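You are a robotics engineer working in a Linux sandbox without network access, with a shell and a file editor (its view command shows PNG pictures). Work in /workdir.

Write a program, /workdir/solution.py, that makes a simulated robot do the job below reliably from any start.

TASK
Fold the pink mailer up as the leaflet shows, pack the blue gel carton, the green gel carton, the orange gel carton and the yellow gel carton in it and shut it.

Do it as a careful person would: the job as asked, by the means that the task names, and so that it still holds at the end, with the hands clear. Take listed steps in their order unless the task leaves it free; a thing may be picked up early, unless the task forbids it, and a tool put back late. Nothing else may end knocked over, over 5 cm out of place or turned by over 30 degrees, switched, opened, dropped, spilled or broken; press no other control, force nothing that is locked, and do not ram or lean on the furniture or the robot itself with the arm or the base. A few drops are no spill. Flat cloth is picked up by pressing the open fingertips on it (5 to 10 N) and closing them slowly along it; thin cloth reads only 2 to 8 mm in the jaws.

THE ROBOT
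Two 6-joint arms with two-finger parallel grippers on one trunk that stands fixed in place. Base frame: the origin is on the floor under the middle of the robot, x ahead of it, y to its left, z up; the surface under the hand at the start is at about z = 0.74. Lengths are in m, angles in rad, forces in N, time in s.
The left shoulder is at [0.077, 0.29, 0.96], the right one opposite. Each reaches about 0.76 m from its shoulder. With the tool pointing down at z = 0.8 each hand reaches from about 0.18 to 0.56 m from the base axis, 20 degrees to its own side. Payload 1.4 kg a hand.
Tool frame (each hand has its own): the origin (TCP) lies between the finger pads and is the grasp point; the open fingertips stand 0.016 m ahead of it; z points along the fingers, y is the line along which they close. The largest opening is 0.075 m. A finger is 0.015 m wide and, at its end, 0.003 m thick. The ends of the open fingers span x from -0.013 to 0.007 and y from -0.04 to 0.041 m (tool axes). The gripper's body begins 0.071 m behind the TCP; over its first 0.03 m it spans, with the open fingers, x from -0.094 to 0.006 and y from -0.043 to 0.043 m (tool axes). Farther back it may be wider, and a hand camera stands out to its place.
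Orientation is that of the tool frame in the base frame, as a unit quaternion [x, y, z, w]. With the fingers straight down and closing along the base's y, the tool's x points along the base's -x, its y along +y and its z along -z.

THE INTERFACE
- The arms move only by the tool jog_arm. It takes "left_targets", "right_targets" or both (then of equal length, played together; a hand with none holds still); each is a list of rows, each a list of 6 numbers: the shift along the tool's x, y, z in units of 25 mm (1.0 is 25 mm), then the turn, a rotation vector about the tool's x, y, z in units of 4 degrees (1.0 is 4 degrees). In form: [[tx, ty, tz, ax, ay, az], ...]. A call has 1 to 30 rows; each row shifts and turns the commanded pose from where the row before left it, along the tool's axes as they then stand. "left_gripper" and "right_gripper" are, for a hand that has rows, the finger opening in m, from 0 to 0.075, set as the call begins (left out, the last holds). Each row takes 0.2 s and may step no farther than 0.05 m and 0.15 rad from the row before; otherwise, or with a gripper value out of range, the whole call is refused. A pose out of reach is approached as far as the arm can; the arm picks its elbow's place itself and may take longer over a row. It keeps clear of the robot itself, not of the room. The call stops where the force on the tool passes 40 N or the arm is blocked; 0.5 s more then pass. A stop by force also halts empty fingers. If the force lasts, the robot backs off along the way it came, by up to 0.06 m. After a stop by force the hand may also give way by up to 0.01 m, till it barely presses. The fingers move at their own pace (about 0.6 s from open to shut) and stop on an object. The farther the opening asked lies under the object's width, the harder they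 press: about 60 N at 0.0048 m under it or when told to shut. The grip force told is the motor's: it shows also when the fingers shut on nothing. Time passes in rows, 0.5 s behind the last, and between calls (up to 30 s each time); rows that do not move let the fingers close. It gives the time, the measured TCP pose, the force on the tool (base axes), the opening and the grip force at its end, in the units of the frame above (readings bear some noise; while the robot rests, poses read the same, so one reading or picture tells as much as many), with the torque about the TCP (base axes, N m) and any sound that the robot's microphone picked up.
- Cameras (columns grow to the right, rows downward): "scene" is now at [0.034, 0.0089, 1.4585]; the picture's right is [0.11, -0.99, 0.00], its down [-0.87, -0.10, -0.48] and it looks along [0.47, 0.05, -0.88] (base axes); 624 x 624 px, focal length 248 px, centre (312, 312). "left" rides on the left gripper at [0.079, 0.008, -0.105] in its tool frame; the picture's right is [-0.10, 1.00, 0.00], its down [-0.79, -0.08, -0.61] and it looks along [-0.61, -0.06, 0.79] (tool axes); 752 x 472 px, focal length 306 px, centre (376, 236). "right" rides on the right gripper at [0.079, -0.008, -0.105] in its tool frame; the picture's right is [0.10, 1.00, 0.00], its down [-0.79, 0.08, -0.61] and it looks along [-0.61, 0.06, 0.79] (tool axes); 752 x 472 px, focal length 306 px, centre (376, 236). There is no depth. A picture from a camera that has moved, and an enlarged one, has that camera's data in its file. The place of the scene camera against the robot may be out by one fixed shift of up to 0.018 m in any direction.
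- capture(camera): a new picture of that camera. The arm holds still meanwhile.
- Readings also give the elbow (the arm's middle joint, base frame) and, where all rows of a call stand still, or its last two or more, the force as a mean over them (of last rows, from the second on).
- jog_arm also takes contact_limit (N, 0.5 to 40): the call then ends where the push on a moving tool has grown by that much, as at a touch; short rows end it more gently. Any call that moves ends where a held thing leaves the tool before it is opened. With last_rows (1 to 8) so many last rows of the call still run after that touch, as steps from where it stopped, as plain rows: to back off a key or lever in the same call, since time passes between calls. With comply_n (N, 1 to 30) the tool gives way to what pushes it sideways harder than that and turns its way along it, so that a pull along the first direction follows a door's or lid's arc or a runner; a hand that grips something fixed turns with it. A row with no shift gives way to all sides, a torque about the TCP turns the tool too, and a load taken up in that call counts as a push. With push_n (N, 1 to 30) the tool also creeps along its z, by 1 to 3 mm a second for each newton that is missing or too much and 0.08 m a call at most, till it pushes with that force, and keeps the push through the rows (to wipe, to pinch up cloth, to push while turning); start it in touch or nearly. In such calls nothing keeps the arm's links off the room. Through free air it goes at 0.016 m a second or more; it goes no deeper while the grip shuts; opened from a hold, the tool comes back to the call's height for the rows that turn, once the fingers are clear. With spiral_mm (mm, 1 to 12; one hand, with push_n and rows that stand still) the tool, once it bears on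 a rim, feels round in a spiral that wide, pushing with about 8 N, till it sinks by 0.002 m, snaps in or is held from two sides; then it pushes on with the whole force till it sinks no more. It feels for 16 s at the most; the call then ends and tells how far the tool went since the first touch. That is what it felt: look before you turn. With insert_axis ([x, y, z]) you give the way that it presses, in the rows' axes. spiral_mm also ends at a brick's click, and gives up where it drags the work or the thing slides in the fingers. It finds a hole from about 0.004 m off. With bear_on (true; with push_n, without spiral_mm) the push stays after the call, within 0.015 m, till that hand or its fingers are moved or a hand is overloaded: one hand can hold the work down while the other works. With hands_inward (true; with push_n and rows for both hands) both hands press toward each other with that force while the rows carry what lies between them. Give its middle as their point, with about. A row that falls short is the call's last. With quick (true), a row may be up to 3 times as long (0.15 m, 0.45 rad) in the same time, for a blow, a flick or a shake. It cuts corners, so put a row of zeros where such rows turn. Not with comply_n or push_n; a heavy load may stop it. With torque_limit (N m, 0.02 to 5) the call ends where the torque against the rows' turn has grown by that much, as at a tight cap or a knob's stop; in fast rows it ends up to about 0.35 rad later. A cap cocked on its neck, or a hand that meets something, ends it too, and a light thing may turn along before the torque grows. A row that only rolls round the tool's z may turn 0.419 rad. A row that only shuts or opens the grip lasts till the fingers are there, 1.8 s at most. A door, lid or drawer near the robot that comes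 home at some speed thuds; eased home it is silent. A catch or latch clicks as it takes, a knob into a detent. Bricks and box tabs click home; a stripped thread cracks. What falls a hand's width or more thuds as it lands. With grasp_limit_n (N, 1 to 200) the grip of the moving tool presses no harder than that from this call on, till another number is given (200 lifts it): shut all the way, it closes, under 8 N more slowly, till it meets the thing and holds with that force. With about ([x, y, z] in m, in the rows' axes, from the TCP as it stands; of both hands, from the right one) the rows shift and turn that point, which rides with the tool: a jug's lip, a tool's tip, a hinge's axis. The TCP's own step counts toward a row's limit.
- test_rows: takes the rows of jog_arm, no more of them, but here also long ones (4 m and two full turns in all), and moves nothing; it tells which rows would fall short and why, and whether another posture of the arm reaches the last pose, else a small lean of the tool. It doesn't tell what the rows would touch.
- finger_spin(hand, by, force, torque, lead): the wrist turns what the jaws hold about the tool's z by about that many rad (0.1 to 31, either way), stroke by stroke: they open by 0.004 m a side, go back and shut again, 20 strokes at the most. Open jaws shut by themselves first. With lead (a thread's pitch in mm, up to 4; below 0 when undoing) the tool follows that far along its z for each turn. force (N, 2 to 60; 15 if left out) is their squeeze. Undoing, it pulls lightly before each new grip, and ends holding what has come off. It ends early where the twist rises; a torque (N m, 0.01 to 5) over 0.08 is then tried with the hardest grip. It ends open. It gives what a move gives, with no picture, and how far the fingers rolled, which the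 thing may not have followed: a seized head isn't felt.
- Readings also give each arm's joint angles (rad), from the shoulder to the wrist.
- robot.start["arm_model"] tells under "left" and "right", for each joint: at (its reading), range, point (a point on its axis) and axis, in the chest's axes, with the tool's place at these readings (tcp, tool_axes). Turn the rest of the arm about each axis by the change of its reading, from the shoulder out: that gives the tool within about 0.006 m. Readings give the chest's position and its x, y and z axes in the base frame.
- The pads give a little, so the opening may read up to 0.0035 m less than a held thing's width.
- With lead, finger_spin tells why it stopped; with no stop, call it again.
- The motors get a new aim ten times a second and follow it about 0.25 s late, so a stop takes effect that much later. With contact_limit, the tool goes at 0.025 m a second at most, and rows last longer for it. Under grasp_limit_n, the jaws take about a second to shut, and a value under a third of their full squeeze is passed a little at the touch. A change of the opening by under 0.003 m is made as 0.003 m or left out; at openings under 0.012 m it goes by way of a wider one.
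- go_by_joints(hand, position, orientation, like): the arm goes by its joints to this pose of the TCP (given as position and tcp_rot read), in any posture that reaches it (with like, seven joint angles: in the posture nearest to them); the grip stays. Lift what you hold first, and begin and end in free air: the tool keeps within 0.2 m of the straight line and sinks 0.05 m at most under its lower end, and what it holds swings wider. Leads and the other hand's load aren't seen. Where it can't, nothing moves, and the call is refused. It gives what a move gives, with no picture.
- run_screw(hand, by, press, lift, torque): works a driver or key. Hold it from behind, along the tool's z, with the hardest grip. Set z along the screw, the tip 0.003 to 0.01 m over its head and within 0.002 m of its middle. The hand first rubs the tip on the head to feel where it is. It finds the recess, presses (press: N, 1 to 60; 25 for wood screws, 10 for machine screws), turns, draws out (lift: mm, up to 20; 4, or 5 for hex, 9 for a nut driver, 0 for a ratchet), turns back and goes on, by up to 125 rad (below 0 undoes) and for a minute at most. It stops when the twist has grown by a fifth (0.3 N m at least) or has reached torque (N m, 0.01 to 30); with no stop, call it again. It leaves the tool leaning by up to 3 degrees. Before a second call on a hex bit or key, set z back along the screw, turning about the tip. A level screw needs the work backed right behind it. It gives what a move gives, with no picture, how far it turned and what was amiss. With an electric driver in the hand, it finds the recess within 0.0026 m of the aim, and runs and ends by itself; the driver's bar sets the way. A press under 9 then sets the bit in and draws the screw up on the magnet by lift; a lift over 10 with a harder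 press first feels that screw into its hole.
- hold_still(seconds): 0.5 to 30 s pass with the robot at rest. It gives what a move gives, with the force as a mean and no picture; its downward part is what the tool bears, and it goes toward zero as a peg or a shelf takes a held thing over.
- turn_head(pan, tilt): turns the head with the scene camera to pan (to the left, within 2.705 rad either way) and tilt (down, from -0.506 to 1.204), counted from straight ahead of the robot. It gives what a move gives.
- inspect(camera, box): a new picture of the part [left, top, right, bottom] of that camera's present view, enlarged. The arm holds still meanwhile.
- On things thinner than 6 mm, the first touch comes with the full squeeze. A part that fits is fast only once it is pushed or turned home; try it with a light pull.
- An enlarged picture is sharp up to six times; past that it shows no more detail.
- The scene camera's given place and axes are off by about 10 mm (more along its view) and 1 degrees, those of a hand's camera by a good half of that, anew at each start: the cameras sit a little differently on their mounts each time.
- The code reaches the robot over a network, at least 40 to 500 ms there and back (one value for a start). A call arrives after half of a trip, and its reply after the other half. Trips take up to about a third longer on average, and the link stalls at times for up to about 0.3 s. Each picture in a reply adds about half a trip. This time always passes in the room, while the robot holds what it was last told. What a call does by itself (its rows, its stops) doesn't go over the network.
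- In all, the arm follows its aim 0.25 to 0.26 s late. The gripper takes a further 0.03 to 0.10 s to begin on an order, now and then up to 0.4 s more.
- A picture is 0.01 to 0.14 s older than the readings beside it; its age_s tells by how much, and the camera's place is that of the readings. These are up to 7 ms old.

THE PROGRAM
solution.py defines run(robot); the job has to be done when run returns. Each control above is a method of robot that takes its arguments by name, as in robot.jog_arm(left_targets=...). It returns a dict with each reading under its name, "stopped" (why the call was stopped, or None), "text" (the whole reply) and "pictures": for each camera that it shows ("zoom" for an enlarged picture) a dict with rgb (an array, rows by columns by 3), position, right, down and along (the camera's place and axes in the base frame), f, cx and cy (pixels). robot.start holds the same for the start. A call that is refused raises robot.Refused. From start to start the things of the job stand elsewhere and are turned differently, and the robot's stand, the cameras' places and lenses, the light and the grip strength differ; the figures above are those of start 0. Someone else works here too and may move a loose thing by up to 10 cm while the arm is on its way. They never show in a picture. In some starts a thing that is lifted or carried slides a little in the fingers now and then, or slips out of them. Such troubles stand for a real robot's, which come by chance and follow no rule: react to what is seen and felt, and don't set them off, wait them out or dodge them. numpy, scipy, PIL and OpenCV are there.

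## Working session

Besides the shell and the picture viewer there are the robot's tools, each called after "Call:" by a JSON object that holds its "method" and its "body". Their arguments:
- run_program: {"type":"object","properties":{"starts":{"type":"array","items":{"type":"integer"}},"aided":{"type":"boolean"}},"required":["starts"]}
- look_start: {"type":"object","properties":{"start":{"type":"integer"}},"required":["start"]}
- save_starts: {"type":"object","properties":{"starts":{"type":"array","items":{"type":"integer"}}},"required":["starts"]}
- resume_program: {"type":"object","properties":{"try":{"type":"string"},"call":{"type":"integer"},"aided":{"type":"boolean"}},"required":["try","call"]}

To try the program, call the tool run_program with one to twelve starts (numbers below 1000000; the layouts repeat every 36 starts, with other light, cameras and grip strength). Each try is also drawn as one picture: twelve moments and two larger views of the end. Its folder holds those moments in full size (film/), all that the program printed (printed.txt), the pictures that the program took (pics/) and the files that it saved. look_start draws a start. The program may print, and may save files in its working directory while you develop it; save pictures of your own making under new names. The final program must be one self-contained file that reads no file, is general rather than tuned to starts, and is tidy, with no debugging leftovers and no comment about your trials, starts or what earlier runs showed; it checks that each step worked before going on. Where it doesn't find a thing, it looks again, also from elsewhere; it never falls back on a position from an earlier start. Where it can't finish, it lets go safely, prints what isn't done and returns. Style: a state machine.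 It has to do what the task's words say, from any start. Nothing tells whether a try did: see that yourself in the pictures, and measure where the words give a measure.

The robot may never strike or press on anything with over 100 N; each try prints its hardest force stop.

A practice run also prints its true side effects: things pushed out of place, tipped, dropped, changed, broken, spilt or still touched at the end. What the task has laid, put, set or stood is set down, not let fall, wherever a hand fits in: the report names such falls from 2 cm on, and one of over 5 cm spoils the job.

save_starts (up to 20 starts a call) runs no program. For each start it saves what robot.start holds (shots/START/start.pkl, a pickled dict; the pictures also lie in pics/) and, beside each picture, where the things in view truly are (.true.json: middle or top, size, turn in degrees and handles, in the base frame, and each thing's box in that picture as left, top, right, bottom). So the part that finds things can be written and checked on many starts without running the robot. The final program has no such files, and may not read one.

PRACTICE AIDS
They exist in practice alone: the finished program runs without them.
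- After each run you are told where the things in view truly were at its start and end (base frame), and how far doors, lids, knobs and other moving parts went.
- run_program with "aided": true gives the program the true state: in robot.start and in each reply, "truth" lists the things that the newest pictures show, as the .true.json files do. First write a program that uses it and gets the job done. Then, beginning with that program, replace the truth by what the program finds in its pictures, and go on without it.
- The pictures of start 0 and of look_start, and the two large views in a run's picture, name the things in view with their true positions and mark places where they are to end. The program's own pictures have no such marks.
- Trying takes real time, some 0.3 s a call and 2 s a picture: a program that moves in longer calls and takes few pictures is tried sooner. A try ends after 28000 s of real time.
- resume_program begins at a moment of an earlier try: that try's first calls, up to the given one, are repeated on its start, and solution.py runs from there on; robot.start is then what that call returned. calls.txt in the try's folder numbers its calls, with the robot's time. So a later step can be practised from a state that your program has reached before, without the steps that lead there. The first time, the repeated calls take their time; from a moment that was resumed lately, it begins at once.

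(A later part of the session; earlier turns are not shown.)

View /tmp/a.png

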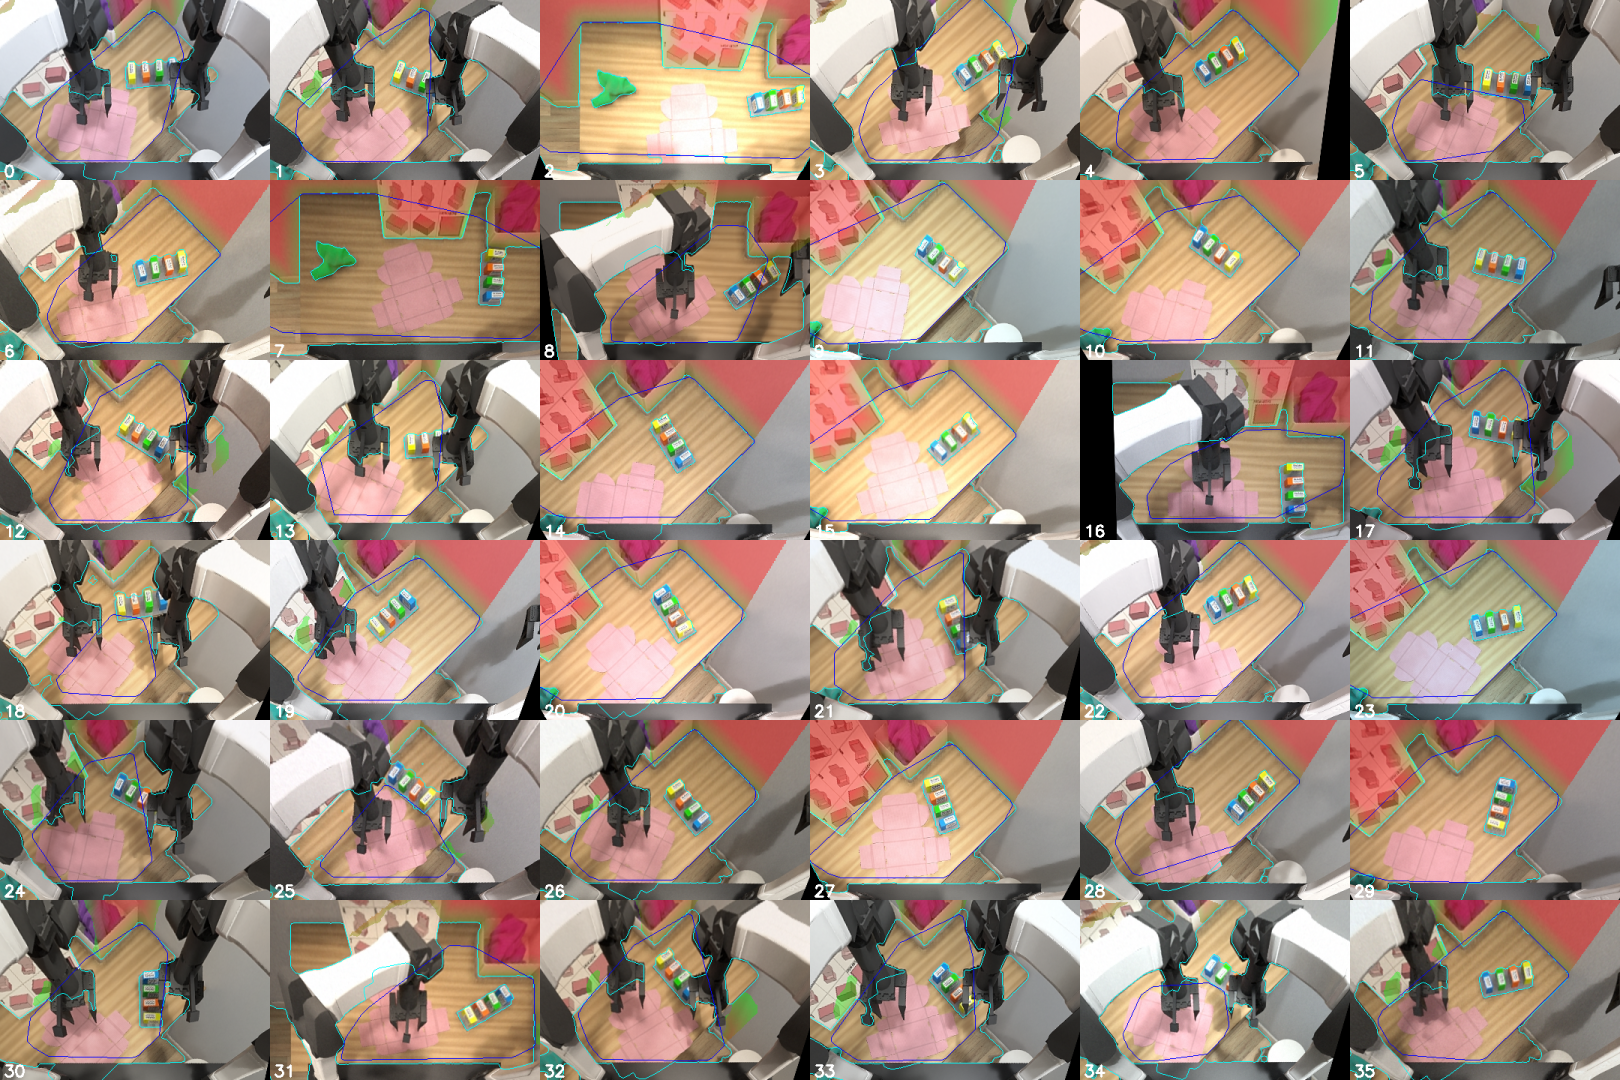

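```bash
cd /workdir && wc -l src/*.py exp/lab.py
```

```text
    70 src/00_head.py
    68 src/10_kin.py
   112 src/20_card.py
   203 src/30_world.py
   154 src/35_tracks.py
   508 src/37_moves.py
   102 src/38_steps.py
   192 src/40_motion.py
   103 src/50_sight.py
   160 src/52_find_card.py
   102 src/53_follow.py
   178 src/54_find_things.py
   129 src/56_eyes.py
   228 src/58_planner.py
   340 src/60_hands.py
   350 src/70_job.py
   128 exp/lab.py
  3127 total
```

```bash
cd /workdir && cat src/70_job.py
```

```text
# ---------------------------------------------------------------- the job

MOST_TRIES, MOST_TROUBLES, MOST_DRAGS = 5, 25, 7
HEAD_PANS = [0.0, 0.2, -0.2, 0.5, -0.5]
SQUEEZE_SHARES = [1.0, 0.75, 1.2, 0.6, 0.9]


class Job:
    """The state machine. Each state does a piece of the job, looks at what came of it and gives the next state."""

    def __init__(self, robot):
        self.robot, self.body = robot, Body(robot)
        self.eyes, self.hands, self.calibration = Eyes(self.body), Hands(self.body), Calibration(self.body.arms)
        self.tries, self.drags, self.seated, self.packed = Counter(), 0, set(), []
        self.hands.mailer, self.wary, self.mapped, self.upset = Mailer.lying(400, 0, 0), True, False, False
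        self.folds, self.changing, self.earlier = self.mailer.angles, {}, defaultdict(list)

    @property
    def mailer(self):
        return self.hands.mailer

    @property
    def table(self):
        return self.hands.table

    @property
    def degrees(self):
        return {name: angle / DEG for name, angle in self.mailer.angles.items()}

    def run(self):
        state, troubles = self.look_round, 0
        while state:
            try:
                self.recover()
                state = state()
            except (Trouble, self.robot.Refused) as trouble:
                troubles += 1
                print(f'Trouble in {state.__name__}: {trouble}')
                self.upset = True
                if isinstance(trouble, Impasse) or troubles > MOST_TROUBLES:
                    return self.give_up(state)
        print('Done: the mailer is folded, packed and shut.')

    # ---- the states

    def look_round(self):
        """Find the flat mailer and the cartons, and map the table."""
        self.count('look round')
        for arm in self.body.arms:
            self.body.anchor(arm, arm.reading)
            self.hands.go(arm, np.r_[arm.aim[0], PARKED[1:]])
            self.hands.park(arm)
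        self.eyes.aim_head(HEAD_PANS[self.tries['look round'] - 1])
        self.hands.mailer = search_mailer(self.eyes.wide(), self.mailer, np.arange(0, 360, 4) * DEG)
        self.fit_scene_camera(self.eyes.close(corners_of(self.mailer), 45), 1.0)
        self.eyes.wood['scene'] = wood_colour([self.eyes.last.seen_from(*self.eyes.camera)], self.mailer)
        self.map_table()
        return self.calibrate

    def calibrate(self):
        """Let each hand's camera see the flat mailer, first where it lies and then where the work is to begin."""
        self.count('calibrate')
        first, shots = not self.calibration.guesses, []
        for arm in self.body.arms:
            arm.opening = 0.0
            scene = Scene(self.mailer, self.table, self.body.other(arm).balls())
            for q in survey_postures(scene, arm, self.mailer.point('base', EDGE_POINT[EDGE_IS_CUT][::2]), 5 if first else 8):
                self.hands.go(arm, q, 40.0)
                shots.append(self.eyes.hand(arm))
            self.hands.park(arm)
        view = self.eyes.close(corners_of(self.mailer), 45)
        self.check_unmoved(view)
        aims = [arm.as_read(arm.aim) for arm in self.body.arms]
        self.hands.mailer = self.calibration.add(self.mailer, shots)
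        for arm, aim in zip(self.body.arms, aims):
            arm.aim = arm.true(aim)
            self.eyes.wood[arm.name] = wood_colour((shot.view() for shot in shots if shot.arm is arm), self.mailer)
        self.fit_scene_camera(view, 1e-3)
        self.map_table()
        self.note_calibration()  #DBG
        if first:
            return self.bring_in
        return self.fold_walls if self.calibration.good_shots() >= 6 else self.calibrate

    def bring_in(self):
        """Slide the flat mailer to where its front wall can be folded."""
        flat, raised = self.mailer.angles, {**self.mailer.angles, **Step('pry front').outcome()}
        pry, fold = Step('pry front').choices(flat), Step('fold front').choices(raised)

        def cost_at(mailer):
            cost = plan_cost(best_plans(pry, mailer, self.table))
            return cost if cost > POOR_PLAN else max(cost, plan_cost(best_plans(fold, mailer.folded(raised), self.table)))

        remote = pose_distance(pose_of(self.mailer), HOME) > 220 and not self.drags
        return self.bring_in if self.improve_place(cost_at, cost_at(self.mailer) + remote, GOOD_PLAN) else self.calibrate

    def fold_walls(self):
        return self.fold_walls if self.fold(wall_steps(self.degrees, self.tries, self.hands.tipped)) else self.fold_sides

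    def fold_sides(self):
        return self.fold_sides if self.fold(side_steps(self.degrees, self.tries, self.seated)) else self.fold_lid

    def fold_lid(self):
        return self.fold_lid if self.fold(lid_steps(self.degrees, self.tries)) else self.pack

    def pack(self):
        """Pack one more carton, or bring one within reach."""
        self.find_cartons()
        if not self.table.cartons:
            return self.close

        def cost_at(mailer):
            return packing_cost(mailer, self.table, len(self.packed))

        if self.improve_place(cost_at, cost_at(self.mailer), 0.5, 30):
            return self.pack
        for last in (False, False, True):
            kind, colour, plan = carton_plan(self.mailer, self.table, len(self.packed))
            self.note_plan(f'{kind} {colour}', [plan])  #DBG
            if self.carton_lies_still(self.hands.approach(plan), colour) or last:
                break
            self.hands.clear()
        self.count(f'{kind} the {colour} carton')
        self.check_unmoved()
        self.move_carton(kind, colour, plan)
        self.drags = 0
        self.look()
        return self.pack

    def close(self):
        """Shut the lid, and see that it stays shut."""
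        slope = 180 - self.degrees['back'] - self.degrees['lid']
        if slope < 5:
            self.body.wait(10)
            self.look()
            return None if 180 - self.degrees['back'] - self.degrees['lid'] < 5 else self.close
        self.fold([Step('shut' if slope < 16 else 'close')])
        return self.close

    # ---- acting

    def count(self, act):
        self.tries[act] += 1
        if self.tries[act] > MOST_TRIES:
            raise Impasse(f'{act} did not work')

    def fold(self, steps):
        """Do one of some steps, or slide the mailer to where one can be done; tells whether there was any."""
        if not steps:
            return False
        options = {step: step.choices(self.mailer.angles) for step in steps}
        for step in steps:
            for work, _ in options[step]:
                work.shun(self.earlier[step])
        step, plans = min(((step, best_plans(options[step], self.mailer, self.table)) for step in steps), key=lambda each: plan_cost(each[1]))

        def cost_at(mailer):
            return plan_cost(best_plans([choice for each in steps[:2] for choice in options[each]], mailer, self.table))

        if not self.improve_place(cost_at, plan_cost(plans), GOOD_PLAN * len(plans or [1])):
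            if not plans:
                raise Impasse(f'no way to {step}')
            self.note_plan(step, plans)  #DBG
            self.hands.approach(plans[-1])
            self.check_unmoved()
            self.count(step)
            self.drags, self.changing = 0, step.outcome()
            self.earlier[step].append(plans[0])
            if self.hands.work(self.action(step), *plans):
                self.seated.add(step.side)
            self.look()
        return True

    def action(self, step):
        hands = self.hands
        if step.kind.startswith('pry'):
            return lambda plan: hands.pry(plan, SQUEEZE_SHARES[self.tries[step] - 1])
        if step.kind == 'curl side':
            return lambda plan: hands.overfold(plan, 35)
        return {'fold front': hands.overfold, 'raise back': hands.overfold, 'fold back': hands.overfold,
                'fold tuck': hands.overfold, 'roll first side': hands.roll, 'roll side': hands.roll, 'seat side': hands.roll,
                'press base': hands.press, 'close': hands.close}.get(step.kind, hands.stroke)

    def move_carton(self, kind, colour, plan):
        """Draw a carton along or carry it, and note where it should then be."""
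        cartons = self.table.cartons
        self.table.cartons = {other: snug(block) for other, block in cartons.items() if other != colour}
        try:
            {'rake': self.hands.rake, 'pull': self.hands.drag}.get(kind, lambda plan: self.hands.carry(plan, self.unmoved))(plan)
            if kind == 'pack':
                self.packed.append(colour)
                del cartons[colour]
            else:
                cartons[colour] = plan.track.facts['goal']
        finally:
            self.table.cartons = cartons

    def improve_place(self, cost_at, cost, good, most=80):
        """Slide the mailer toward a better place unless it lies well enough; tells whether it was moved."""
        if cost <= good * (1 + self.drags / 2) or self.drags >= MOST_DRAGS:
            return False
        route = Route(self.mailer, self.table, not self.packed)
        cell, least = route.find_place(cost_at, most)
        if not least < cost - 0.15:
            return False
        self.drags += 1
        plan, end = route.drag(cell)
        self.note_plan('drag to %s' % (pose_of(end) / (1, 1, DEG) + (0, 0, 90)).round(), [plan])  #DBG
        self.hands.approach(plan)
        self.check_unmoved()
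        self.hands.drag(plan, end)
        self.look()
        return True

    def recover(self):
        if self.upset:
            self.hands.let_go()
            if self.mapped:
                self.look()
            self.upset = False

    def give_up(self, state):
        with contextlib.suppress(Trouble, self.robot.Refused):
            self.hands.let_go()
            self.hands.clear()
        loose = [colour for colour in COLOURS if colour not in self.packed]
        print(f"Not done: stopped in {state.__name__}; the mailer is not shut; cartons not packed: {', '.join(loose) or 'none'}.")

    # ---- looking

    def fit_scene_camera(self, view, loose):
        self.hands.mailer, view, _, (good, bad) = fit_camera(self.mailer, view, (15, DEG), FAR_REACHES, loose)
        if good < 3 * bad or good < 100:
            raise Trouble('the flat mailer was not found')
        self.eyes.camera = view.place, view.axes

    def map_table(self):
        self.find_cartons()
        self.table.tray = tray_under(self.table.cartons.values())
        self.table.survey(self.eyes.last, self.eyes.wood['scene'], self.mailer)
        self.mapped = True

    def look(self):
        """Take the hands away and see how the mailer is now."""
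        self.hands.clear()
        self.hands.mailer, self.hands.tipped = self.follow()
        self.folds, self.changing = self.mailer.angles, {}

    def follow(self):
        """The mailer as the scene camera shows it, and whether it is tipped; where it isn't as thought, it is searched for."""
        expected, readings = self.mailer.folded({**self.folds, **self.changing}), []
        fixed = [name for side in self.seated for name in (*ear_names(side), *flap_names(side))]
        for reach in (0, 48, 180):
            guess = search_mailer(self.eyes.wide(), expected, np.arange(-reach, reach + 1, 4) * DEG) if reach else expected
            view = self.eyes.close([corners_of(guess), corners_of(guess.folded(self.folds))], 35)
            readings.append(read_mailer(view, np.r_[guess.place[:2], guess.heading], self.folds, guess.angles, fixed))
            mailer, tipped, doubt = min(readings, key=lambda reading: reading[2])
            self.trust = doubt  #DBG
            if doubt < (0.25 if reach < 180 else 0.45):
                return mailer, tipped
        raise Trouble('the mailer cannot be made out')

    def unmoved(self, view=None):
        good, bad = agreement(self.hands.shape, view or self.eyes.close(corners_of(self.hands.shape), 30))
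        self.note_check(good, bad)  #DBG
        wary, self.wary = self.wary, bad < 1.5 * good + 15
        return self.wary or not wary

    def check_unmoved(self, view=None):
        if not self.unmoved(view):
            raise Trouble('the mailer has been moved')

    def carton_lies_still(self, arm, colour):
        """See from nearby whether a carton lies where it was thought to; if it doesn't, find where it is."""
        known, found = self.table.cartons[colour], self.carton_in(self.eyes.hand(arm).view(), arm.name, colour)
        self.note_carton(known, found, colour)  #DBG
        if not found:
            self.hands.clear()
            self.find_cartons(colour)
            return False
        along, across, _ = abs((found.middle - known.middle) @ known.axes)
        if along < 12 and across < 5 and abs(np.sin(found.heading - known.heading)) < 0.17:
            return True
        self.table.cartons[colour] = found
        return False

    def find_cartons(self, doubted=None):
        """See which cartons are packed and where the others lie. One that the lid hides stays where it was last seen."""
        wide, spots, seen = self.eyes.wide(), {}, {}
        for colour in COLOURS:
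            pixels = colour_patch(wide, self.eyes.wood['scene'], colour)
            if pixels is not None and len(pixels):
                spots[colour] = wide.on_level(wide.place + wide.rays(np.median(pixels, axis=0)), TABLE + 30)
        while spots:
            first = next(iter(spots.values()))
            group = [colour for colour, spot in spots.items() if np.linalg.norm(spot - first) < 260]
            view = self.eyes.close([spots.pop(colour) for colour in group], 75)
            seen.update({colour: self.carton_in(view, 'scene', colour) for colour in group})
        cartons = {**{colour: packed_carton(self.mailer, place) for place, colour in enumerate(self.packed)}, **self.table.cartons}
        for colour in COLOURS:
            known, found = cartons.get(colour), seen.get(colour)
            hidden = known and colour != doubted and visible_share(wide, self.mailer, known) < 0.55
            if not hidden or found and np.linalg.norm(found.middle - known.middle) > 45:
                cartons[colour] = found or self.search_carton(colour, known)
        self.packed = []
        for place in range(len(COLOURS)):
            here = [colour for colour, carton in cartons.items() if lies_at(self.mailer, carton, place)]
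            if not here:
                break
            self.packed.append(here[0])
            del cartons[here[0]]
        self.table.cartons = cartons

    def search_carton(self, colour, known):
        """Look with the hands' cameras round the place where a carton was last seen."""
        self.count('finding the cartons')
        for arm in sorted(self.body.arms, key=lambda arm: -arm.side * known.middle[1]) if known else ():
            scene, found = Scene(self.mailer, self.table, self.body.other(arm).balls()), None
            for q in survey_postures(scene, arm, known.middle + np.pad(90 * COMPASS, ((0, 0), (0, 1))), 4):
                if not found:
                    self.hands.go(arm, q, 40.0)
                    found = self.carton_in(self.eyes.hand(arm).view(), arm.name, colour)
            self.hands.park(arm)
            if found:
                return found
        raise Trouble(f'the {colour} carton is not in sight')

    def carton_in(self, view, camera, colour):
        """A carton in a view, on the level of whatever it lies on; or None."""
        level, wood = TABLE + TRAY[2], self.eyes.wood.get(camera, self.eyes.wood['scene'])
        for _ in range(2):
            carton, tried = find_carton(view, wood, colour, level, self.mailer), level
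            if carton and self.table.tray and self.table.tray.room(np.r_[carton.middle[:2], TABLE, 0]) > 1:
                level = TABLE + BOARD * (self.mailer.distance('base', np.r_[carton.middle[:2], TABLE][None])[0] < 5)
            if level == tried:
                break
        return carton


def packed_carton(mailer, place):
    return Block(mailer.point('base', (CARTON_PLACES[place][0], 0, (BOARD + CARTON[2]) / 2)), CARTON, mailer.heading + np.pi / 2)


def lies_at(mailer, carton, place):
    u, v, _ = (carton.middle - mailer.place) @ mailer.axes
    return abs(u - 1.05 * CARTON_PLACES[place][0]) < 17 and abs(v) < 28 and abs(np.cos(carton.heading - mailer.heading)) < 0.3


def run(robot):
    Job(robot).run()
```

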